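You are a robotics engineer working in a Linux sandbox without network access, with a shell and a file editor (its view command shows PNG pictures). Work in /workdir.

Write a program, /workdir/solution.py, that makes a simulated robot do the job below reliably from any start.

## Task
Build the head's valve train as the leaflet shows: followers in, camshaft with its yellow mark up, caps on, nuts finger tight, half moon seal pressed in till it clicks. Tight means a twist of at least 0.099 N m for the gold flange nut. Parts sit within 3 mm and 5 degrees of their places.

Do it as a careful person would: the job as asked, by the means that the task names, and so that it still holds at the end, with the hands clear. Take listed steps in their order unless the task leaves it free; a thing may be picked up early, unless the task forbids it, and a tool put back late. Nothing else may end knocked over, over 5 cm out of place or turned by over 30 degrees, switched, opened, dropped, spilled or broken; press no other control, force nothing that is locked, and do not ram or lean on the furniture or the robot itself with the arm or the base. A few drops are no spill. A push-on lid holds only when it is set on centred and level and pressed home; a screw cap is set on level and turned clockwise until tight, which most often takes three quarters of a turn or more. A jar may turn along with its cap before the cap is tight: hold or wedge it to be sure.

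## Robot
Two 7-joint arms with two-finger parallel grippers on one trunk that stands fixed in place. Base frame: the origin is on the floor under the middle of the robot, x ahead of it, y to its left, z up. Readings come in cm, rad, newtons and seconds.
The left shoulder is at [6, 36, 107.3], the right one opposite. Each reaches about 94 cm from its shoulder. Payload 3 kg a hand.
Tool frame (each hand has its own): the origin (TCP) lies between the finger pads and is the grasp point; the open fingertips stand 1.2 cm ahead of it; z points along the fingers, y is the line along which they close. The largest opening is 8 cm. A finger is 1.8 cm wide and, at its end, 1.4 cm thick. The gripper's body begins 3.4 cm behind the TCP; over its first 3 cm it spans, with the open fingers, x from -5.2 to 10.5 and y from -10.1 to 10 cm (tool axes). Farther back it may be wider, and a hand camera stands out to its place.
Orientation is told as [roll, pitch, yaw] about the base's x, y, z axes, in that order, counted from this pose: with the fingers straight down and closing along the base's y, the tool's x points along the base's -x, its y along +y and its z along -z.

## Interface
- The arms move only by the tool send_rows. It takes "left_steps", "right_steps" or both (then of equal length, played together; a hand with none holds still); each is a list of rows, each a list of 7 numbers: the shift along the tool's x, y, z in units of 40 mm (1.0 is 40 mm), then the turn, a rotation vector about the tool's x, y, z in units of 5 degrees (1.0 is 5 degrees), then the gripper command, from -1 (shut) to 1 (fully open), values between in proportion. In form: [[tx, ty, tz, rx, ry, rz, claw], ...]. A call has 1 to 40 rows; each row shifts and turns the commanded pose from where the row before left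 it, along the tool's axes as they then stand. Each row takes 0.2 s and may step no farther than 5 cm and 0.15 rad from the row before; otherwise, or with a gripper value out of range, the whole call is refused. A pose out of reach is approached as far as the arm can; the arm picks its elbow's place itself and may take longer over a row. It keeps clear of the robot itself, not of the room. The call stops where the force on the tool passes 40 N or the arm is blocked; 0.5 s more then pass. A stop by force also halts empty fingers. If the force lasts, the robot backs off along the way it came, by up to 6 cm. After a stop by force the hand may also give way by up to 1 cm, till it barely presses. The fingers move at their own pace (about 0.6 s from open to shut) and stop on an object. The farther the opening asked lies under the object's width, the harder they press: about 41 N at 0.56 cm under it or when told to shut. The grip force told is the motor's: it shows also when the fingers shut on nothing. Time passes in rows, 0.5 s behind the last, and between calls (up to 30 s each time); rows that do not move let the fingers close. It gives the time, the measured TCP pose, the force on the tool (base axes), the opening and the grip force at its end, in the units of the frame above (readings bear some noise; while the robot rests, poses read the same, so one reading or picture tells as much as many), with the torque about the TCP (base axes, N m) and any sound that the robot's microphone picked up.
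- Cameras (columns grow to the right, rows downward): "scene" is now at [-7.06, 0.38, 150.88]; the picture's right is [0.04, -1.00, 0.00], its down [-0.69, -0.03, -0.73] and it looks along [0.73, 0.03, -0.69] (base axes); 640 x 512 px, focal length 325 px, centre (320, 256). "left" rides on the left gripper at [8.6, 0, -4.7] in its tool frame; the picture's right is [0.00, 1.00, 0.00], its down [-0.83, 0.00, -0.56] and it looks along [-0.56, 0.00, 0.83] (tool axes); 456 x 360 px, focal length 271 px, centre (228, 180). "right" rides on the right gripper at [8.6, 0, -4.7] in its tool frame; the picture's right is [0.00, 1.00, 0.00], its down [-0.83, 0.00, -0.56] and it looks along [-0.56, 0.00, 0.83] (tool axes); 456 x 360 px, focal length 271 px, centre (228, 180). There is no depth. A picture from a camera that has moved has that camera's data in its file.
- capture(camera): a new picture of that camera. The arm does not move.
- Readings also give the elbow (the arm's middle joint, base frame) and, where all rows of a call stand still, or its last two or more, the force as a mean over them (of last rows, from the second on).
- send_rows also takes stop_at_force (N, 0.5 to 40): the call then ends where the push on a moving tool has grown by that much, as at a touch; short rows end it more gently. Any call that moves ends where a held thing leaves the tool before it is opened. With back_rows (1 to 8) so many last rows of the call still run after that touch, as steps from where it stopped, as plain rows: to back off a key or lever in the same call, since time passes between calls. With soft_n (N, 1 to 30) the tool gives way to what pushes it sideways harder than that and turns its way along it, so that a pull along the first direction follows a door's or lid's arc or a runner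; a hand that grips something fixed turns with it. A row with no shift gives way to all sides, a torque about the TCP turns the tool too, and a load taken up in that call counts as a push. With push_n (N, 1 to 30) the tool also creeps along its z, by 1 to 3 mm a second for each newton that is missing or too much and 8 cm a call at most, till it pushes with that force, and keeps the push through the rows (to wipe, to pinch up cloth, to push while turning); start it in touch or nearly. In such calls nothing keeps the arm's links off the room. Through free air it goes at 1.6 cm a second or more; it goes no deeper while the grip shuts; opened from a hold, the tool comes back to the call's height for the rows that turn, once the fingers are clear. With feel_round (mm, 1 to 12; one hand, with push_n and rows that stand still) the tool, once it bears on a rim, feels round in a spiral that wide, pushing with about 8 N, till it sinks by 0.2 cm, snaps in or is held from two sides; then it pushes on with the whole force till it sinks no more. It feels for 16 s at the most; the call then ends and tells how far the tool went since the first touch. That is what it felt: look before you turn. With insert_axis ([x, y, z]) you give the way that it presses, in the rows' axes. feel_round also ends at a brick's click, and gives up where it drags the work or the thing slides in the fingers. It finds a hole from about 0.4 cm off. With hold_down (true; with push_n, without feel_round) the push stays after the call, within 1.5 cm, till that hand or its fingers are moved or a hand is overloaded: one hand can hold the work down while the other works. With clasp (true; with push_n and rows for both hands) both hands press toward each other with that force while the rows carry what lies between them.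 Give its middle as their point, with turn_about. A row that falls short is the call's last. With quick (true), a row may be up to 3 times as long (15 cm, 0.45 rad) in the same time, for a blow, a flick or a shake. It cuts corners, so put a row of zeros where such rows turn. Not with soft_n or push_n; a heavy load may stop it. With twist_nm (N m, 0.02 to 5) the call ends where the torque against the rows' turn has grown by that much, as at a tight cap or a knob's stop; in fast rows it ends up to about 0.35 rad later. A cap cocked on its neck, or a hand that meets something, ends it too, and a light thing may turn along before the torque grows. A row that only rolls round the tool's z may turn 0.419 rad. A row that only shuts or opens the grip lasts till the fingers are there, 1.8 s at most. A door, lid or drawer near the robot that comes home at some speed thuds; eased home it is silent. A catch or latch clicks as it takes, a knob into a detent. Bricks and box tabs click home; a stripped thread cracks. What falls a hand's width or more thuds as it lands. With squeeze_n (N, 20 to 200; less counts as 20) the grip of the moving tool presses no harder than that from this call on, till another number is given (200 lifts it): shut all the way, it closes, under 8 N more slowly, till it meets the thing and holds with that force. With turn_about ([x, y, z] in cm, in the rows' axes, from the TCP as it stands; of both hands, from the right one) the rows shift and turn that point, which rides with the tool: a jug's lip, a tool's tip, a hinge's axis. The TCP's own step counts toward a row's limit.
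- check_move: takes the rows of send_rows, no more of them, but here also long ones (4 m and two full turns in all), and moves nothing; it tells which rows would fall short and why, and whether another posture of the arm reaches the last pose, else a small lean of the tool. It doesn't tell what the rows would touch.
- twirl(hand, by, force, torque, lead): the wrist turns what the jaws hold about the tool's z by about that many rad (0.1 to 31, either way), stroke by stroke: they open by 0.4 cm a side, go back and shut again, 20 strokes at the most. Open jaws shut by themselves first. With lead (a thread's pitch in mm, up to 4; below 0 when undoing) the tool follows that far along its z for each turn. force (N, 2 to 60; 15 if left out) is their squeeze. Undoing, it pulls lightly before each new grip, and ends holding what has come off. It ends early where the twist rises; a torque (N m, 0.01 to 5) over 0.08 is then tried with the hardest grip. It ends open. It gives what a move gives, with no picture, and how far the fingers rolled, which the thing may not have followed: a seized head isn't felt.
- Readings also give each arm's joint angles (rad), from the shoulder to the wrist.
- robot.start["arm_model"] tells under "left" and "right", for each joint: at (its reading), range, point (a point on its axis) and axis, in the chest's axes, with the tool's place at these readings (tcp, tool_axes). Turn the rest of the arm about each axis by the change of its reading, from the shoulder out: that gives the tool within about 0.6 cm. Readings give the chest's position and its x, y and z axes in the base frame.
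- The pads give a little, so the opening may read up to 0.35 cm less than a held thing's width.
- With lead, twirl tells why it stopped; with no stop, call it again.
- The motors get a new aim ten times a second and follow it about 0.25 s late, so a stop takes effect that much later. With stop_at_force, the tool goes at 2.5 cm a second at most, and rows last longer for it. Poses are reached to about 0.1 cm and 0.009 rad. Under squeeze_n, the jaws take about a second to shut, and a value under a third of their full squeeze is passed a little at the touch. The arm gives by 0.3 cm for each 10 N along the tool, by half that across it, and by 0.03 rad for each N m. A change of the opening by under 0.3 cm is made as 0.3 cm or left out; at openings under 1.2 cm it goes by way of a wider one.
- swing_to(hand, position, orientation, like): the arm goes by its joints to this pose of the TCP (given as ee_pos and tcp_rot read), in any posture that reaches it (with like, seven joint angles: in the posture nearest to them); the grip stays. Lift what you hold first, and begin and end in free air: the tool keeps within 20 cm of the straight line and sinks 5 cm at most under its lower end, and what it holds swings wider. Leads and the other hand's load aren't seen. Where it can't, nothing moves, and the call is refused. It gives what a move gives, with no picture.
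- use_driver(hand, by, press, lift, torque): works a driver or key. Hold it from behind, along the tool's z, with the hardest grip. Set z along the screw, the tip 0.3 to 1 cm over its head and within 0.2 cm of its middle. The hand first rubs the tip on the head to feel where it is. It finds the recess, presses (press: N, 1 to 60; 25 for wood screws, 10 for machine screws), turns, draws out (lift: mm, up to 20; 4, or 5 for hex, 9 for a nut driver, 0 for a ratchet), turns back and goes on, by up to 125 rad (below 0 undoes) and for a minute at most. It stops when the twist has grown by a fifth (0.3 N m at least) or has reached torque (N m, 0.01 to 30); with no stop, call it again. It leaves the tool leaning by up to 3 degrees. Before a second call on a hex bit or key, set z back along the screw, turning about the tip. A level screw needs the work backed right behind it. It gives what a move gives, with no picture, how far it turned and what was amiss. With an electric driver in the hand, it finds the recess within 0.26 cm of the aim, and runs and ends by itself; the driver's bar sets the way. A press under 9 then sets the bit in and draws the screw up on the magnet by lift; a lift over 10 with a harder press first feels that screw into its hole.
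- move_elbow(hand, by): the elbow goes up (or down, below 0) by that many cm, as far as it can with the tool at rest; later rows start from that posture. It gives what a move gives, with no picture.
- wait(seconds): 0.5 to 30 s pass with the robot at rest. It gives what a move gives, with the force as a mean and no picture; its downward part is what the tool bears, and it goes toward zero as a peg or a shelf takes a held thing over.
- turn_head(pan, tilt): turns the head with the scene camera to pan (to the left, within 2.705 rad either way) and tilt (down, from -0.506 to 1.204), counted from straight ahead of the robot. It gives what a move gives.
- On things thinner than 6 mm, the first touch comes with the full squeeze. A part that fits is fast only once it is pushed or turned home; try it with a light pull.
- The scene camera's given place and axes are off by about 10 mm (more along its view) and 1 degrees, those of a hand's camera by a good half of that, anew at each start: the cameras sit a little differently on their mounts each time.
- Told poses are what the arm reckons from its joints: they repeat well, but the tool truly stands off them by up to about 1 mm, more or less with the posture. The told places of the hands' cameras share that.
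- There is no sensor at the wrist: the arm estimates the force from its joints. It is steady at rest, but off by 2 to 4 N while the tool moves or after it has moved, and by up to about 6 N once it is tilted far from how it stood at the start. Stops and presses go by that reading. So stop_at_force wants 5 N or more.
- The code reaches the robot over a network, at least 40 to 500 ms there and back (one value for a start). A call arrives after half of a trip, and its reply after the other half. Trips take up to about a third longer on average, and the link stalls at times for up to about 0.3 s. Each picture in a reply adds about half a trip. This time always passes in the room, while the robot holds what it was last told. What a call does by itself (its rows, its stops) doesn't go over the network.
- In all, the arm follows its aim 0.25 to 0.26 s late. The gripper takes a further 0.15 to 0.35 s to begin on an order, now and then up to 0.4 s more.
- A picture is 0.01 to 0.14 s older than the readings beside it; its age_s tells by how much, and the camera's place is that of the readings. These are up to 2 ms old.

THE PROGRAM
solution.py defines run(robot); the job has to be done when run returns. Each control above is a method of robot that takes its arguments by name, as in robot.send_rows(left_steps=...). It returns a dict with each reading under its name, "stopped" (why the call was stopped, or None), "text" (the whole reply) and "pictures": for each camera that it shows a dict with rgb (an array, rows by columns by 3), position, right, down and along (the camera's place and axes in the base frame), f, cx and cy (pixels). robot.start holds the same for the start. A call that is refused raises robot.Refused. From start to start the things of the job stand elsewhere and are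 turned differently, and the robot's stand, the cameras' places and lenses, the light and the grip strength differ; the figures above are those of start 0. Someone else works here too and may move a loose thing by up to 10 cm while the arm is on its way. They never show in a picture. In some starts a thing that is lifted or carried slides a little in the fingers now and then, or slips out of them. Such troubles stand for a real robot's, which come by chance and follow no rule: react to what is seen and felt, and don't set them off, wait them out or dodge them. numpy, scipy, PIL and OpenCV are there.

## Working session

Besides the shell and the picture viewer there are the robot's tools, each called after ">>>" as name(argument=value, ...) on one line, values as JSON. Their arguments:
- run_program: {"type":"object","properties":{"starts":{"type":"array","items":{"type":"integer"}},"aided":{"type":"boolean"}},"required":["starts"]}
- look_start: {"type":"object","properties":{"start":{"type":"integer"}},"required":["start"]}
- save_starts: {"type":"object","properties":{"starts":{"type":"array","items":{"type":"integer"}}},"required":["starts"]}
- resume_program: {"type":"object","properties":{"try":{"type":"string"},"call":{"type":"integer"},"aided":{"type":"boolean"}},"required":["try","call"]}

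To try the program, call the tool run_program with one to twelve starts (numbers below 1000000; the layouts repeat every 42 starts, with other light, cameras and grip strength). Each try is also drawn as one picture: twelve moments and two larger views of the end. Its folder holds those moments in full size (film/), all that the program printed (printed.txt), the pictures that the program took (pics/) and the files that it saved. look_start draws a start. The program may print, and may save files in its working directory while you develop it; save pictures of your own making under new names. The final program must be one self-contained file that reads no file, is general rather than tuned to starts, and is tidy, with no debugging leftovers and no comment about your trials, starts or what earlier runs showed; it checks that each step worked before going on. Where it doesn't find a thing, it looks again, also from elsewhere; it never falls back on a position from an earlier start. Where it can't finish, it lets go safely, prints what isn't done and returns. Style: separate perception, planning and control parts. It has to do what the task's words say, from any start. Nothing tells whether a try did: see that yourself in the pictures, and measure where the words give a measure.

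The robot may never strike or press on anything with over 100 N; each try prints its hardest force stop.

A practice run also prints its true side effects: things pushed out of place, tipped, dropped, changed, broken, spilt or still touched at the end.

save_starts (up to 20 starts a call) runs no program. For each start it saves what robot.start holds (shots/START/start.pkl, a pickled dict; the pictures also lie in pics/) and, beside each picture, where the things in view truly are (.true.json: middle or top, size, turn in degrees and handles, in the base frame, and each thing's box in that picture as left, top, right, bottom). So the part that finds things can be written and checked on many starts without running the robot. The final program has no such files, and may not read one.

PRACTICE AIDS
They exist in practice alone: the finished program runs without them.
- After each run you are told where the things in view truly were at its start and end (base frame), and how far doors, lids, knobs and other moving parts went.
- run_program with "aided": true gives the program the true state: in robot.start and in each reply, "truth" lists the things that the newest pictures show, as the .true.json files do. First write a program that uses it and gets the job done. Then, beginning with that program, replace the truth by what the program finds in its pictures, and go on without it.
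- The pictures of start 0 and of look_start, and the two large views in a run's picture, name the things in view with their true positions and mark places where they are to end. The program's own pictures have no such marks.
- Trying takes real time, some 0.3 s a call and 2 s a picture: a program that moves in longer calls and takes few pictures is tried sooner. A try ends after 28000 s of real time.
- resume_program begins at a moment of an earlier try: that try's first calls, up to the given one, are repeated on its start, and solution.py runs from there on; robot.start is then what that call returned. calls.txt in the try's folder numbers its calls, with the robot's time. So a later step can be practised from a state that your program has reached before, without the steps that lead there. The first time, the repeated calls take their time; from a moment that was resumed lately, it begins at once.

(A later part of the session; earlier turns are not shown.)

```bash
cd /workdir/dev/src; cat f_control.py; sed -n 1,330p g_job.py
```

```text
# ============================================================================
# Control: an arm, commanded in the head's frame
# ============================================================================

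class Lost(Trouble):
    """A part is not where it was thought to be."""


class Dropped(Lost):
    """A part has left the fingers."""


class Stuck(Exception):
    """The job cannot be finished."""


class Arm:
    """Sends poses as rows and keeps track of the commanded pose, its aim."""

    EASY_JOINTS = np.array([-0.6, 0.35, 0, 1.6, 0, 1.2, -0.8])

    def __init__(self, robot, side, readings):
        self.robot, self.side, self.readings = robot, side, readings
        self.sign = 1 if side == "left" else -1
        self.origin = np.eye(4)
        self.mount = CAMERA_MOUNT
        self.aim = self.pose
        self.opening = 8.0
        self.parked = False
        self.shunned = []
        self.heard_click = False

    @property
    def pose(self):
        roll, pitch, yaw = np.degrees(self.readings[self.side + "_tcp_rot"])
        return inverse(self.origin) @ tool_pose(self.readings[self.side + "_ee_pos"], yaw, pitch, roll)

    @property
    def gap(self):
        return self.readings[self.side + "_finger_gap"]

    @property
    def shoulder(self):
        return apply(inverse(self.origin), np.add(self.readings["chest position"], [6, 36 * self.sign, 0]))

    @property
    def parking(self):
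        return inverse(self.origin) @ tool_pose((60, 74 * self.sign, 112), -10 * self.sign)

    @property
    def contorted(self):
        """Whether the shoulder or the wrist has flipped over, which leaves the arm little room to move."""
        joints = np.array(self.readings[self.side + "_joint angles"])
        return np.any(np.abs(joints[[0, 2, 4]]) > [1.9, 1.5, 2.0]) or joints[5] < -0.1

    def rebase(self, origin):
        """From now on, reckons from this pose of the present frame."""
        self.origin = self.origin @ origin
        self.aim = inverse(origin) @ self.aim

    def look(self):
        return View(self.robot.capture(camera=self.side)["pictures"][self.side], self.pose, self.mount, self.gap)

    def play(self, steps, **options):
        """Plays poses, and numbers as finger openings; tells why the robot stopped, if it did."""
        for first in range(0, len(steps), 40):
            rows = []
            for step in steps[first:first + 40]:
                pose, self.opening = (self.aim, step) if np.isscalar(step) else (step, self.opening)
                change = inverse(self.aim) @ pose
                turn = Rotation.from_matrix(change[:3, :3]).as_rotvec(degrees=True)
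                rows.append(np.round([*change[:3, 3] / 4, *turn / 5, self.opening / 4 - 1], 7).tolist())
                self.aim = pose
            try:
                self.readings.update(self.robot.send_rows(**{self.side + "_steps": rows}, **options))
            except self.robot.Refused as refusal:
                self.aim = self.pose
                raise Trouble(f"a move was refused: {refusal}") from refusal
            self.heard_click |= any(sound in self.readings["text"] for sound in ("click", "snap"))
            stop = self.readings["stopped"]
            if stop:
                self.aim = self.pose
                if "left the tool" in stop:
                    raise Dropped("the part left the fingers")
                return stop
        return None

    def off_aim(self):
        miss = inverse(self.aim) @ self.pose
        return np.linalg.norm(miss[:3, 3]) > 0.45 or Rotation.from_matrix(miss[:3, :3]).magnitude() > 0.04

    def follow(self, poses):
        """Goes through free air to the last pose and comes to rest there."""
        goal = poses[-1]
        for _ in range(3):
            stop = self.play(poses + [goal] * 2)
            if stop:
                raise Trouble(f"the {self.side} arm was stopped on its way: {stop}")
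            if not self.off_aim():
                miss = inverse(self.aim) @ self.pose
                turn = Rotation.from_matrix(miss[:3, :3]).as_rotvec(degrees=True)
                self.aim = self.aim @ shift(*miss[:3, 3] / 2) @ spin(*turn / 2)
                return
            self.aim = self.pose
            poses = glide(self, self.aim, goal)
        raise Trouble(f"the {self.side} arm falls short")

    def swing_home(self):
        """Goes by the joints to the parking pose, in an easy posture."""
        home = self.origin @ self.parking
        orientation = Rotation.from_matrix((home @ FINGERS_DOWN)[:3, :3]).as_euler("xyz")
        like = self.EASY_JOINTS * [self.sign, 1, 1, 1, 1, 1, 1]
        try:
            self.readings.update(self.robot.swing_to(
                hand=self.side, position=home[:3, 3].tolist(), orientation=orientation.tolist(), like=like.tolist()))
        except self.robot.Refused as refusal:
            raise Trouble(f"a swing was refused: {refusal}") from refusal
        self.aim = self.pose

    def go(self, goal, step=2.0):
        self.follow(glide(self, self.aim, goal, step))

    def rise(self, height):
        self.go(within_reach(self, shift(z=height) @ self.aim))

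    def touch(self, goal, force, step=0.2):
        """Goes slowly toward a goal; tells whether something was in the way."""
        stop = self.play(glide(self, self.aim, goal, step) + [goal], stop_at_force=force)
        if self.off_aim():
            self.aim = self.pose
        return stop is not None

    def feel_in(self, width_mm):
        """Feels round on a rim till the held part sinks in; tells whether it was felt to be in."""
        stop = self.play([self.aim] * 3, push_n=6, feel_round=width_mm, insert_axis=(-self.aim[2, :3]).tolist())
        self.aim = self.pose
        return "held from two sides" in (stop or "")

    def open_to(self, opening):
        self.play([float(min(opening, 8)), self.aim])

    def close(self, squeeze):
        self.play([0.0, self.aim, self.aim], squeeze_n=squeeze)

    def press(self, pose, span, force, step=0.1):
        """Presses down through a span of heights over a pose and lifts off again; returns where it stopped."""
        self.go(shift(z=span[0]) @ pose)
        self.touch(shift(z=span[1]) @ pose, force, step)
        height = self.pose[2, 3] - pose[2, 3]
        self.go(shift(z=span[0]) @ pose)
        return height


# ============================================================================
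# The job
# ============================================================================

@dataclass
class Fit:
    """How a kind of part goes in, by its heights over its seat.

    It meets the head at the first, is surely inside below the second, and rests at the last.
    It is let go at the third, or lower if the hand has room. It is carried with a clearance.
    """

    seats: list
    meets: float
    inside: float
    let_go: float
    rests: float
    squeeze: float = 60
    clearance: float = 1.5


FITS = {
    FOLLOWER: Fit([shift(0, y, -4.35) for y in BORES], 1.75, 1.35, 1.15, 0),
    CAMSHAFT: Fit([shift()], 1.5, 0.25, 0, 0, clearance=4),
    CAP: Fit([shift(0, y, 0) for y in BEARINGS], 3.1, 2.5, 1.1, 0),
    NUT: Fit([shift(x, y, 2) for y in BEARINGS for x in (-STUD_X, STUD_X)], 1.1, 0.92, 0.7, 0.7),
    SEAL: Fit([shift(0, NOTCH_Y, 0)], 0.9, 0.72, 0.6, 0.15, squeeze=25),
}
LIKENESS = {FOLLOWER: 0.36, CAMSHAFT: 0.16, CAP: 0.45, NUT: 0.28, SEAL: 0.18}
NO_LOAD = np.zeros((0, 3))
MOST_ROLL = 15
NUT_LEAD, NUT_OPENING, LOWEST_TIPS = 0.125, 2.2, 2.4


def tips_at(nut):
    """The fingertips' height for turning a nut on its stud: over its flange, and clear of the cap."""
    return max(LOWEST_TIPS, nut.pose[2, 3] + 0.3)


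def seat_of(part):
    """The seat in which a part stands, or None."""
    fit, symmetry = FITS[part.kind], part.kind.symmetry
    square = part.kind in (FOLLOWER, NUT) or abs((yaw_of(part.pose) + 8) % symmetry - 8) < 8
    for seat in fit.seats if square and part.upright else []:
        x, y, z = (part.pose - seat)[:3, 3]
        if np.hypot(x, y) < 0.35 and -0.5 < z < fit.inside:
            return seat
    return None


class Bench:
    """What is known of the bench, and the looking that keeps this up to date."""

    LOOK_FIRST = {FOLLOWER: (-7, 23), CAMSHAFT: (-15, -1), NUT: (-14, -26), CAP: (-4, -26), SEAL: (5, -26)}
    LOOK_NEXT = [(-16, 20), (3, 26), (-16, 9), (-16, -12), (-8, -38), (4, -38)]

    def __init__(self, robot):
        readings = dict(robot.start)
        self.arms = [Arm(robot, side, readings) for side in ("left", "right")]
        self.parts = []
        self.rest = None
        self.surveys = []
        self.mistaken = []
        self.taken = []

    @property
    def working_arm(self):
        return min(self.arms, key=lambda arm: arm.parked)

    def relief(self, without=None):
        return Relief([part for part in self.parts if part is not without], self.rest)

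    def loose(self, kind):
        return [part for part in self.parts if part.kind is kind and not part.fitted]

    def missing(self, kind):
        return len(FITS[kind].seats) - sum(part.kind is kind for part in self.parts)

    def on_rest(self, camshaft):
        journals = [[0, y, 0] for y in BEARINGS]
        return self.rest is not None and np.all(np.abs(apply(inverse(self.rest) @ camshaft.pose, journals) - journals) < [0.6, 1.5, 0.8])

    def spots(self, kind, rough=False):
        """Where a part may be set down: on bare bench or, if it is set down neatly, also where its like has stood."""
        alike_kinds = {FOLLOWER: (FOLLOWER,), CAP: (CAP, NUT), NUT: (CAP, NUT)}.get(kind, ())
        spots = [[*part.centre[:2], part.foot, 3.5] for part in self.taken
                 if part.kind in alike_kinds and part.upright and part.foot < BENCH_Z + 2 and not rough]
        if self.rest is not None and not self.loose(CAMSHAFT) and not rough:
            spots += [[*apply(self.rest, [x, y, REST_PLATE]), 4.5 + x / 2] for x in (0, -1.9) for y in (0, -3, 3)]
        return np.vstack([*spots, bare_spots([view for _, view in self.surveys], self.relief())])

    def park(self, arm):
        def there():
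            return np.linalg.norm((arm.pose - arm.parking)[:3, 3]) < 3

        for _ in range(0 if arm.parked else 3):
            with suppress(Trouble):
                arm.follow(route(arm, self.relief(), arm.parking, NO_LOAD))
            if arm.contorted or not there():
                arm.swing_home()
            if there():
                arm.parked = True
                return
        if not arm.parked:
            raise Trouble(f"the {arm.side} arm does not get out of the way")

    def bring(self, arm, goal, hold=None):
        """Moves an arm clear of everything to a pose, with the other one out of the way."""
        for each in self.arms:
            if each is not arm or (arm.contorted and not hold):
                self.park(each)
        arm.parked = False
        if hold:
            load = apply(hold.pose, hold.part.shape.points[::3])
            way = route(arm, self.relief(hold.part), goal, load, FITS[hold.part.kind].clearance, 2.6)
        else:
            way = route(arm, self.relief(), goal, NO_LOAD)
        try:
            arm.follow(way)
        except Lost:
            raise
        except Trouble:
            arm.shunned.append(goal)
            raise

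    def find_head(self):
        """Looks down on the bench here and there till the head shows, and makes it the frame."""
        for arm in self.arms:
            arm.rise(max(0, 113 - arm.aim[2, 3]))
            arm.swing_home()
            arm.parked = True
        for x, y in [(74, -4), (74, -17), (66, -34), (74, 9), (72, 24), (62, 40), (58, -14), (58, 8), (66, -52)]:
            arm = self.arms[y < 0]
            pose = plan_blind_look(arm, np.array([x, y, 82.0]))
            if pose is None:
                continue
            over = within_reach(arm, shift(z=112 - pose[2, 3]) @ pose)
            arm.follow(glide(arm, arm.aim, over) + glide(arm, over, pose))
            head = find_head(arm.look())
            if head is not None:
                arm.parked = False
                for each in self.arms:
                    each.rebase(head)
                return
            arm.follow(glide(arm, arm.aim, over) + glide(arm, over, arm.parking))
        raise Stuck("the head is nowhere to be seen")

    def calibrate(self, arm):
        """Looks at the head from several sides and touches its wall, to learn where it and the camera are."""
        calibration = Calibration()
        for turn, pitch in [(135, 45), (100, 5), (55, 35), (5, 5), (-45, 35), (-95, 15), (-135, 35), (-20, 25),
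                            (75, 15), (120, 25), (140, 5)]:
            pose = plan_head_look(arm, self.relief(), turn, pitch)
            if pose is not None:
                with suppress(Trouble):
                    self.bring(arm, pose)
                    calibration.add(arm.look())
            if len(calibration.sightings) >= 6:
                break
        if len(calibration.sightings) < 4 or calibration.misfit > 0.2:
            raise Trouble(f"the {arm.side} camera does not make out the head")
        _, pose = plan_press([arm], self.relief(), [(-5.85, y, 0) for y in (-13, -4.75, 4.75, 13)], range(0, 360, 30))
        arm.close(20)
        self.bring(arm, calibration.head @ shift(z=2.5) @ pose)
        height = arm.press(calibration.head @ pose, (0.9, -0.9), 6)
        if abs(height) < 0.6:
            calibration.fix_height(calibration.head[2, 3] + height)
        arm.rebase(calibration.head)
        arm.mount = calibration.mount
        arm.opening = 8.0

    def overlook(self, point, distance, arms=None, unlike=()):
        """A picture from above a point, from another side if the first cannot be reached."""
        for _ in range(3):
            arm, pose = plan_look(arms or self.arms, self.relief(), point, distance, unlike)
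            arm.opening = 8.0
            with suppress(Trouble):
                self.bring(arm, pose)
                return arm.look()
        raise Trouble("no camera gets over that place")

    def survey(self, point, distance=27):
        """Looks down on a patch of the bench, and keeps the picture to compare later ones with."""
        view = self.overlook(np.array(point, float), distance)
        self.surveys.append((self.working_arm, view))
        return view

    def newcomers(self, kind, view, level, least):
        """The upright parts that a picture shows on a level, where no part is known to be."""
        found = []
        for part in sight_parts(kind, view, level, 3 if kind is CAMSHAFT else 6 + 2 * len(FITS[kind].seats)):
            relief = Relief(self.parts + found, None if kind is CAMSHAFT else self.rest)
            if likeness(part, [view]) < least or len(found) == self.missing(kind):
                break
            if relief.hides(part.core, view.eye).mean() < 0.15 and relief.room(part.centre[None])[0] < 4.5 and not self.doubted(part):
                found.append(part)
        return found

    def doubted(self, part):
        return sum(other.kind is part.kind and np.linalg.norm(part.centre - other.centre) < 1 for other in self.mistaken) > 1

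    def search(self, kind):
        """Surveys the bench, from a likely place outward, till every part of a kind is accounted for."""
        level = BENCH_Z + (1.1 if kind is CAMSHAFT else 0.6)
        places = [*self.LOOK_FIRST.values(), *self.LOOK_NEXT]
        for place in sorted(places, key=lambda place: np.hypot(*np.subtract(place, self.LOOK_FIRST[kind]))):
            if self.missing(kind):
                with suppress(Trouble):
                    self.parts += self.newcomers(kind, self.survey([*place, level]), level, LIKENESS[kind])
        if self.rest is None and self.loose(CAMSHAFT):
            self.rest = self.loose(CAMSHAFT)[0].pose

    def suspects(self, kind, near):
        """Places where a lost part may lie: the surveys are made again, the nearest first, and compared."""
        for arm, before in sorted(self.surveys, key=lambda survey: np.linalg.norm((survey[1].eye - near)[:2])):
            arm.opening = 8.0
            try:
                self.bring(arm, before.tool)
            except Trouble:
                continue
            view, relief = arm.look(), self.relief()
            levels = [BENCH_Z + 0.6] + [FLOOR_Z] * (kind is not FOLLOWER)
            points = [part.centre for level in levels for part in self.newcomers(kind, view, level, 0.85 * LIKENESS[kind])]
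            size = 0.8 * min(kind.shape.radius, 2.5)
            pixels = changes(before, view, self.parts + self.taken, size * view.focal / 22)
            yield from points + [relief.hit(view.eye, sight, size + 0.3) for sight in view.sights(pixels)]

    def inspect(self, kind, point):
        """Looks at a place from all round; returns how clearly a part of a kind shows there, and the part."""
        def possible(part):
            heights = relief.room(apply(part.pose, part.shape.points)[:, None])[0]
            lies = np.percentile(heights, 90) > 0.3 and heights.min() < 3 and part.foot > BENCH_Z - 0.35
            free = not any(map(part.overlaps, self.parts)) and not self.doubted(part)
            return free and (lies or seat_of(part) is not None)

        relief = Relief(self.parts, None if kind is CAMSHAFT else self.rest)
        views = []
        for _ in range(5):
            with suppress(Trouble):
                views.append(self.overlook(point, 25 if kind is CAMSHAFT else 15, unlike=[view.eye for view in views]))
        part = identify(kind, views, point, possible) if len(views) > 1 else None
        if part is None:
            return 0, None
        part.seat = seat_of(part)
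        return self.clarity(part, views), part

    def clarity(self, part, views):
        """How surely some pictures show a part; 1 is beyond doubt.

        Less is asked of a follower on its side, whose flank mirrors the bench. More is asked of the seal,
        which any dark corner resembles, and of whatever looked the same in the surveys.
        """
        seen, asked = likeness(part, views), LIKENESS[part.kind]
        if part.kind is FOLLOWER and abs(part.pose[2, 2]) < 0.3 and not part.in_head:
            asked *= 0.68
        if part.kind is SEAL:
            asked *= 1.25
        if not any(map(part.overlaps, self.taken)) and any(agreement(part, view) > 0.85 * seen for _, view in self.surveys):
            asked *= 1.25
        return seen / asked

    def recover(self, kind, near, first=()):
        """Finds a part that has dropped, toppled or been moved, looking at some places first."""
        best, inspected = (0, None), []
        for point in itertools.chain(first, self.suspects(kind, near)):
            if all(np.linalg.norm((point - other)[:2]) > 1.5 for other in inspected):
                inspected.append(point)
                best = max(best, self.inspect(kind, point), key=lambda found: found[0])
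            if best[0] > 1:
                break
        if best[0] > 0.8:
            self.parts.append(best[1])

    def measure(self, part, leg):
        """Finds a small part's exact pose in two close pictures: one from above, one on the way down to it."""
        arm = leg.arm
        close = within_reach(arm, shift(z=3.5) @ leg.take)
        views = [self.overlook(part.centre, 15, [arm], [(close @ arm.mount)[:3, 3]])]
        arm.opening = min(8.0, leg.grip.width + OPEN_TO_TAKE + 1.5)
        self.bring(arm, close)
        views.append(arm.look())
        self.refine(part, [part] + spot_parts(part, views[:1], np.r_[part.centre[:2], part.foot], 2, 1), views)

    def measure_camshaft(self, camshaft):
        """Finds the camshaft's exact pose in a picture of each half; returns its roll."""
        camshaft.pose = unrolled(camshaft.pose)
        views = [self.overlook(apply(camshaft.pose, [0, y, 0]), 19) for y in (3, -12)]
        self.refine(camshaft, [camshaft], views)
        camshaft.pose = unrolled(camshaft.pose)
        return self.roll(camshaft.pose, views[1])

    @staticmethod
    def refine(part, guesses, views):
        """Gives a part the pose, near one of some guesses, that the pictures bear out."""
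        seen = clearest([align(guess, views, sighted_freedoms(guess, views[0], 0.35, 1.1)) for guess in guesses], views)[0]
        tilted = align(seen, views, tilt_freedoms(seen))
        seen = tilted if likeness(tilted, views) > 1.25 * likeness(seen, views) else seen
        scores = [likeness(seen, [view]) / LIKENESS[part.kind] for view in views]
        if np.mean(scores) < 1 or min(scores) < 0.65:
            raise Lost(f"the {part.kind.name} is not where it was")
        part.pose = seen.pose

    def roll(self, pose, view):
        """How far the camshaft's mark is from the top; if it shows from no side, it is taken to be low down."""
        views = [view]
        while (roll := mark_angle(pose, views[-1])) is None:
            if len(views) == 3:
                return 135
            views.append(self.overlook(apply(pose, [0, SPROCKET_Y, 0]), 17, unlike=[each.eye for each in views]))
        return roll


class Hold:
    """A part in an arm's fingers, with its pose in the tool's frame."""

    def __init__(self, arm, part, pose):
        self.arm, self.part, self.pose = arm, part, pose
        self.sway = 8 if part.kind is CAMSHAFT else 1
        self.looked, _ = self.seen(pose, arm.look(), 0.4, self.sway)

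    def seen(self, guess, view, sink, turn):
        part = align(self.part.at(view.tool @ guess), [view], held_freedoms(view.tool, sink, turn))
        return inverse(view.tool) @ part.pose, agreement(part, view)

    def check(self):
        """Looks whether the part has slid in the fingers, allows for that and tells so; a long slide has to show clearly."""
        if self.arm.gap < 0.5:
            raise Dropped(f"the {self.part.kind.name} is not in the fingers")
```

```bash
cd /workdir/dev/src; sed -n 331,700p g_job.py
```

```text
        view = self.arm.look()
        doubts = ((0.5, self.sway), (1.4, self.sway), (1.4, 20))
        poses, scores = map(np.array, zip(*(self.seen(self.looked, view, *doubt) for doubt in doubts)))
        looked = poses[np.argmax(scores * (1, 0.85, 0.7) * (scores > (0, 0.25, 0.25)))]
        slide = looked @ inverse(self.looked)
        centre = apply(self.pose, self.part.shape.centre)
        moves = np.linalg.norm(apply(slide, centre) - centre)
        turns = np.degrees(Rotation.from_matrix(slide[:3, :3]).magnitude())
        slid = moves > 0.15 or turns > (1 if self.part.kind is CAMSHAFT else 4)
        if slid:
            self.pose, self.looked = slide @ self.pose, looked
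        return slid


class Job:
    """The steps of the leaflet, each made of moves that are checked as they go."""

    TRIES = 16

    def __init__(self, robot):
        self.bench = Bench(robot)
        self.arms = self.bench.arms
        self.part = None
        self.done = []

    def prepare(self):
        bench = self.bench
        bench.find_head()
        for arm in sorted(self.arms, key=lambda arm: arm.parked):
            bench.calibrate(arm)
        for kind in (FOLLOWER, CAMSHAFT, NUT, CAP):
            bench.search(kind)
        for point, distance in (((0, -7, FLOOR_Z), 22), ((0, 7, FLOOR_Z), 22), ((-17, 17, BENCH_Z), 27)):
            with suppress(Trouble):
                bench.survey(point, distance)

    def plan(self, parts, goal):
        """The small part that gets to the goal most easily, and its next leg."""
        bench, kind = self.bench, parts[0].kind
        upright = [part for part in parts if part.upright]
        options = [(part, plan_direct(self.arms, bench.relief(part), part, goal)) for part in upright]
        if upright and not any(leg and leg.cost < 4 for _, leg in options):
            spots = bench.spots(kind)
            options += [(part, plan_relay(self.arms, bench.relief(part), part, goal, spots)) for part in upright]
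        if not any(leg for _, leg in options):
            spots = bench.spots(kind, rough=True)
            options = [(part, plan_rescue(self.arms, bench.relief(part), part, spots)) for part in parts]
        options = [(part, leg) for part, leg in options if leg]
        if not options:
            self.part = parts[0]
            raise Lost(f"no way to bring the {kind.name} to its place")
        return min(options, key=lambda option: option[1].cost + (0 if option[1].last else 1))

    def grasp(self, part, leg):
        """Closes the fingers on a part; returns its pose in the tool's frame."""
        arm = leg.arm
        arm.opening = min(8.0, leg.grip.width + OPEN_TO_TAKE)
        near = leg.take @ shift(z=-2.8) if part.kind is CAMSHAFT else shift(z=1.4) @ leg.take
        self.bench.bring(arm, shift(z=2.1) @ near)
        arm.go(near)
        if arm.touch(leg.take, 9, 0.4) and arm.pose[2, 3] > leg.take[2, 3] + 0.2:
            arm.shunned.append(leg.take)
            arm.go(near)
            arm.rise(2)
            raise Lost(f"something is in the way at the {part.kind.name}")
        arm.close(FITS[part.kind].squeeze)
        if not leg.grasps(arm.gap):
            self.let_go(arm, part)
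            raise Lost(f"the fingers did not get the {part.kind.name} properly")
        off = (inverse(leg.take) @ arm.pose)[:3, 3]
        return shift(-off[0], 0, -off[2]) @ inverse(leg.grip.pose)

    def let_go(self, arm, part):
        arm.open_to(arm.gap + OPEN_TO_LEAVE + 0.1)
        if part.kind is CAMSHAFT:
            arm.go(arm.aim @ shift(z=-2), 1.0)
        arm.rise(4.5)

    def carry(self, hold, place, above):
        """Brings a held part over a place; returns the tool's pose for leaving it there."""
        arm = hold.arm
        if hold.part.kind is CAMSHAFT:
            self.bench.bring(arm, within_reach(arm, shift(z=above + 6) @ place @ inverse(hold.pose)), hold)
            hold.check()
            arm.go(within_reach(arm, shift(z=above + 5.5) @ place @ inverse(hold.pose)))
            arm.touch(shift(z=above + 0.5) @ place @ inverse(hold.pose), 12, 0.5)
        else:
            self.bench.bring(arm, shift(z=above) @ place @ inverse(hold.pose), hold)
        slid = hold.check()
        leave = place @ inverse(hold.pose)
        if slid and np.isinf(strain(arm, self.bench.relief(hold.part), shift(z=0.8) @ leave[None], arm.gap, REACH + 1)[0]):
            raise Trouble(f"the {hold.part.kind.name} has turned too far in the fingers")
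        arm.go(shift(z=above - 0.4) @ leave)
        return leave

    def set_down(self, hold, place):
        """Lowers a held part onto whatever is under this place, and lets go."""
        arm = hold.arm
        leave = self.carry(hold, place, 2.2)
        if not arm.touch(shift(z=-2) @ leave, 6):
            raise Trouble(f"nothing bears the {hold.part.kind.name} there")
        hold.part.pose = arm.pose @ hold.pose
        if hold.part.kind is FOLLOWER and hold.part.upright and arm.pose[2, 3] > leave[2, 3] + 0.2:
            arm.feel_in(3)
            hold.part.pose = arm.pose @ hold.pose
        self.let_go(arm, hold.part)

    def insert(self, hold, place):
        """Lowers a held part into its seat, feeling for the way in if it meets a rim, and lets go."""
        arm, part = hold.arm, hold.part
        fit, relief = FITS[part.kind], self.bench.relief(part)
        for width_mm in (3, 4, 5):
            leave = self.carry(hold, place, fit.meets - fit.let_go + 1.0)
            lower = np.array([shift(z=-depth) @ leave for depth in np.arange(0, fit.let_go - fit.rests + 0.26, 0.05)])
            roomy = np.isfinite(strain(arm, relief, lower, arm.gap + OPEN_TO_LEAVE, REACH + 0.4))
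            arm.touch(lower[max(0, np.cumprod(roomy).sum() - 1)], 12 if part.kind is CAMSHAFT else 6)
            seated, inside = leave[2, 3] - fit.let_go, fit.inside
            if arm.pose[2, 3] - seated > inside:
                rim = min(arm.pose[2, 3] - seated, fit.meets + 0.3)
                inside = max(inside, rim - (fit.meets - fit.inside) - 0.1)
                if arm.feel_in(width_mm) and part.kind is NUT:
                    inside = max(inside, fit.meets)
            if arm.pose[2, 3] - seated < inside:
                part.pose = shift(z=fit.rests - fit.let_go) @ place
                self.let_go(arm, part)
                return
        raise Trouble(f"the {part.kind.name} does not go in")

    def put_back(self, hold, take):
        """Frees the hand of a part that cannot be left where it was meant to go, in the pose in which it took it."""
        for _ in range(2):
            try:
                place = take @ hold.pose
                return self.set_down(hold, shift(*hold.part.centre - hold.part.at(place).centre) @ place)
            except Lost:
                raise
            except Trouble as trouble:
                print(trouble)
        hold.arm.touch(shift(z=BENCH_Z - hold.arm.aim[2, 3]) @ hold.arm.aim, 6, 0.5)
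        self.let_go(hold.arm, hold.part)
        raise Dropped(f"the {hold.part.kind.name} was set down on the way")

    def move(self, part, leg):
        """Takes a part along one leg; if it cannot be left at the end, it is put back."""
        held = self.grasp(part, leg)
        self.bench.taken.append(part.at(part.pose))
        part.cradled = False
        hold = Hold(leg.arm, part, held)
        try:
            leg.arm.go(shift(z=1.6) @ leg.arm.aim, 0.6)
            (self.insert if leg.last else self.set_down)(hold, leg.leave @ inverse(leg.grip.pose))
        except Lost:
            raise
        except Trouble:
            leg.arm.shunned.append(leg.leave)
            self.put_back(hold, leg.take)
            raise

    def feel_seat(self, part):
        """Presses lightly on a part that was let go, and feels whether it has gone down into its seat."""
        top = apply(part.pose, [0, 0, part.shape.height])
        arm, flush = plan_press(self.arms, self.bench.relief(part), [top], range(0, 360, 30))
        above = FITS[part.kind].inside + 0.5
        arm.close(20)
        self.bench.bring(arm, shift(z=above + 0.5) @ flush)
        height = arm.press(flush, (above, -0.7), 7)
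        if height < -0.4:
            raise Lost(f"the {part.kind.name} is not in its seat")
        if height > 0.25:
            part.pose, part.seat = shift(z=height) @ part.pose, None
            raise Trouble(f"the {part.kind.name} has not gone down into its seat")

    def roll_back(self, camshaft, roll):
        """Takes back some of the camshaft's roll where it lies, by its sprocket."""
        leg = plan_roll(self.arms, self.bench.relief(camshaft), camshaft, roll)
        if leg is None:
            raise Trouble("no arm can roll the camshaft")
        self.grasp(camshaft, leg)
        try:
            leg.arm.follow(about_axis(camshaft.pose, leg.take, leg.leave))
        finally:
            self.let_go(leg.arm, camshaft)

    def true_up(self, camshaft):
        """Rolls the camshaft in its bearings till its mark is up; if it is too far round, it has to come out again."""
        camshaft.pose = np.eye(4)
        for _ in range(6):
            view = self.bench.overlook(np.array([0, SPROCKET_Y + 3, 0]), 17)
            seen = align(camshaft, [view], loose_freedoms(0.3, 0.3, 0.5))
            if agreement(seen, view) < 0.6 * LIKENESS[CAMSHAFT] or np.linalg.norm(seen.pose[:3, 3]) > 0.35:
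                raise Lost("the camshaft does not lie in its bearings")
            roll = self.bench.roll(seen.pose, view)
            if abs(roll) < 2:
                return
            if abs(roll) > 2 * MOST_ROLL and not camshaft.fitted:
                camshaft.seat = None
                break
            self.roll_back(camshaft, roll)
        raise Trouble("the camshaft's mark is not up")

    def run_down(self, nut):
        """Grips a nut on its stud by its flats, and winds it down till it is tight."""
        strokes = plan_strokes(self.arms, self.bench.relief(nut), nut.seat[:3, 3], LOWEST_TIPS)
        arm, yaw = strokes.arm, strokes.first - (strokes.first - yaw_of(nut.pose)) % 60
        tool = nut_tool(nut.seat[:3, 3], tips_at(nut), yaw, strokes.pitch)
        arm.opening = NUT_OPENING
        self.bench.bring(arm, shift(z=2) @ tool)
        try:
            arm.go(shift(z=1) @ tool)
            if arm.touch(tool, 9):
                raise Trouble("the fingers do not get round the nut")
            arm.close(FITS[NUT].squeeze)
            if not 1.1 < arm.gap < 1.34:
                raise (Lost if arm.gap < 1.0 else Trouble)("the fingers did not get the nut by its flats")
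            self.wind(nut, strokes, yaw)
        finally:
            arm.open_to(NUT_OPENING)
            arm.rise(3)
        if nut.over_seat > 0.26:
            raise Trouble("the nut jams before it is down")

    def wind(self, nut, strokes, yaw):
        """Turns a gripped nut clockwise, stroke by stroke, till the fingers slip over its corners twice running."""
        def turning(start, end, tips):
            count = int(np.ceil(abs(end - start) / (7.5 if strokes.pitch else 20) - 1e-6))
            return [nut_tool(nut.seat[:3, 3], tips, yaw, strokes.pitch) for yaw in np.linspace(start, end, count + 1)]

        arm, last = strokes.arm, strokes.first - strokes.sweep
        flats, slips, back = arm.gap, 0, []
        while slips < 2:
            if nut.over_seat < -0.45:
                raise Trouble("the nut turns and turns without getting tight")
            pressed = tips_at(nut) - (0.12 if nut.over_seat > 0.51 else 0.03)
            halfway, gaps = max(last, yaw - 30), []
            for steps in (back + turning(yaw, halfway, pressed), turning(halfway, last, pressed)[1:] + turning(last, last, pressed)):
                if arm.play(steps) or arm.gap < 1.0 or arm.off_aim():
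                    raise Trouble("the fingers lost the nut")
                gaps.append(arm.gap)
            slips = slips + 1 if max(gaps) > flats + 0.06 else 0
            if not slips:
                nut.pose = nut.pose @ shift(z=NUT_LEAD * (last - yaw) / 360) @ spin(z=last - yaw)
            yaw = strokes.first
            back = [NUT_OPENING] + turning(last, yaw, pressed)[1:] + turning(yaw, yaw, tips_at(nut)) * 2 + [0.0]

    def press_home(self, seal):
        """Presses the seal with the shut fingertips, harder each time, till it clicks."""
        for force, step in ((30, 0.1), (40, 0.2), (40, 0.35), (40, 0.5), (40, 0.5)):
            arm, flush = plan_press(self.arms, self.bench.relief(), [(0, NOTCH_Y + 0.7, 0)], (0, 180))
            arm.close(20)
            self.bench.bring(arm, shift(z=2.5) @ flush)
            if arm.press(flush, (1.5, -4.5), force, step) < -0.7:
                raise Lost("the seal is not in its notch")
            if any(each.heard_click for each in self.arms):
                arm.rise(4)
                return
        raise Stuck("the seal does not click")

    def candidates(self, kind):
        """The loose parts that may be taken next: first any that has fallen over or lies in the head."""
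        bench = self.bench
        for look in (lambda: bench.search(kind), lambda: bench.recover(kind, np.zeros(3)), None):
            parts = [part for part in bench.loose(kind) if part.seat is None]
            if parts:
                return [part for part in parts if part.in_head or not part.upright] or parts
            if look:
                bench.mistaken.clear()
                look()
        raise Stuck(f"no {kind.name} is to be seen")

    def fetch(self, kind, seat):
        """Takes the handiest part of a kind one leg nearer to a seat."""
        bench, goal = self.bench, shift(z=FITS[kind].let_go) @ seat
        self.part, leg = self.plan(self.candidates(kind), goal)
        if not leg.topples:
            bench.measure(self.part, leg)
            _, leg = self.plan([self.part], goal)
        self.move(self.part, leg)
        if leg.last:
            self.part.seat = seat
        elif leg.topples:
            bench.parts.remove(self.part)
            bench.recover(kind, self.part.centre, [self.part.centre])

    def fetch_camshaft(self, kind, seat):
        """Lays the camshaft in its bearings if its mark is about up; if not, it goes on its rest and is rolled there."""
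        bench = self.bench
        self.part = camshaft = self.candidates(kind)[0]
        for _ in range(10):
            roll = bench.measure_camshaft(camshaft)
            if abs(roll) < MOST_ROLL or not bench.on_rest(camshaft):
                break
            self.roll_back(camshaft, roll)
        relief = bench.relief(camshaft)
        if abs(roll) < MOST_ROLL and (leg := plan_direct(self.arms, relief, camshaft, seat)):
            self.move(camshaft, leg)
            camshaft.seat = seat
        elif bench.rest is not None and (leg := plan_to_rest(self.arms, relief, camshaft, bench.rest)):
            self.move(camshaft, leg)
        else:
            raise Stuck("no way to bring the camshaft to its place")

    def fit(self, kind, seat):
        """Gets some part of a kind into a seat for good, whatever happens to it on the way."""
        bench = self.bench
        fetch = self.fetch_camshaft if kind is CAMSHAFT else self.fetch
        settle = {CAMSHAFT: self.true_up, NUT: self.run_down, SEAL: self.press_home}.get(kind, self.feel_seat)
        for arm in self.arms:
            arm.heard_click = False
        for _ in range(self.TRIES):
            try:
                self.part = next((part for part in bench.parts if part.seat is seat), None)
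                if self.part is None:
                    fetch(kind, seat)
                else:
                    settle(self.part)
                    self.part.fitted = True
                    return
            except Lost as trouble:
                print(trouble)
                bench.parts.remove(self.part)
                if not isinstance(trouble, Dropped):
                    bench.mistaken.append(self.part)
                bench.recover(kind, bench.working_arm.pose[:3, 3])
            except Trouble as trouble:
                print(trouble)
        raise Stuck(f"gave up on a {kind.name}")

    def build(self):
        self.prepare()
        for kind, fit in FITS.items():
            for seat in fit.seats:
                self.fit(kind, seat)
                self.done.append(kind)
            if kind is CAP:
                self.fit(CAMSHAFT, FITS[CAMSHAFT].seats[0])

    def withdraw(self):
        for arm in self.arms:
            with suppress(Trouble):
                self.bench.park(arm)


def run(robot):
    job = Job(robot)
    try:
        job.build()
    except (Stuck, Trouble) as trouble:
        print("stopped:", trouble)
    job.withdraw()
    for kind, fit in FITS.items():
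        if job.done.count(kind) < len(fit.seats):
            print(f"not done: {len(fit.seats) - job.done.count(kind)} x {kind.name}")
```

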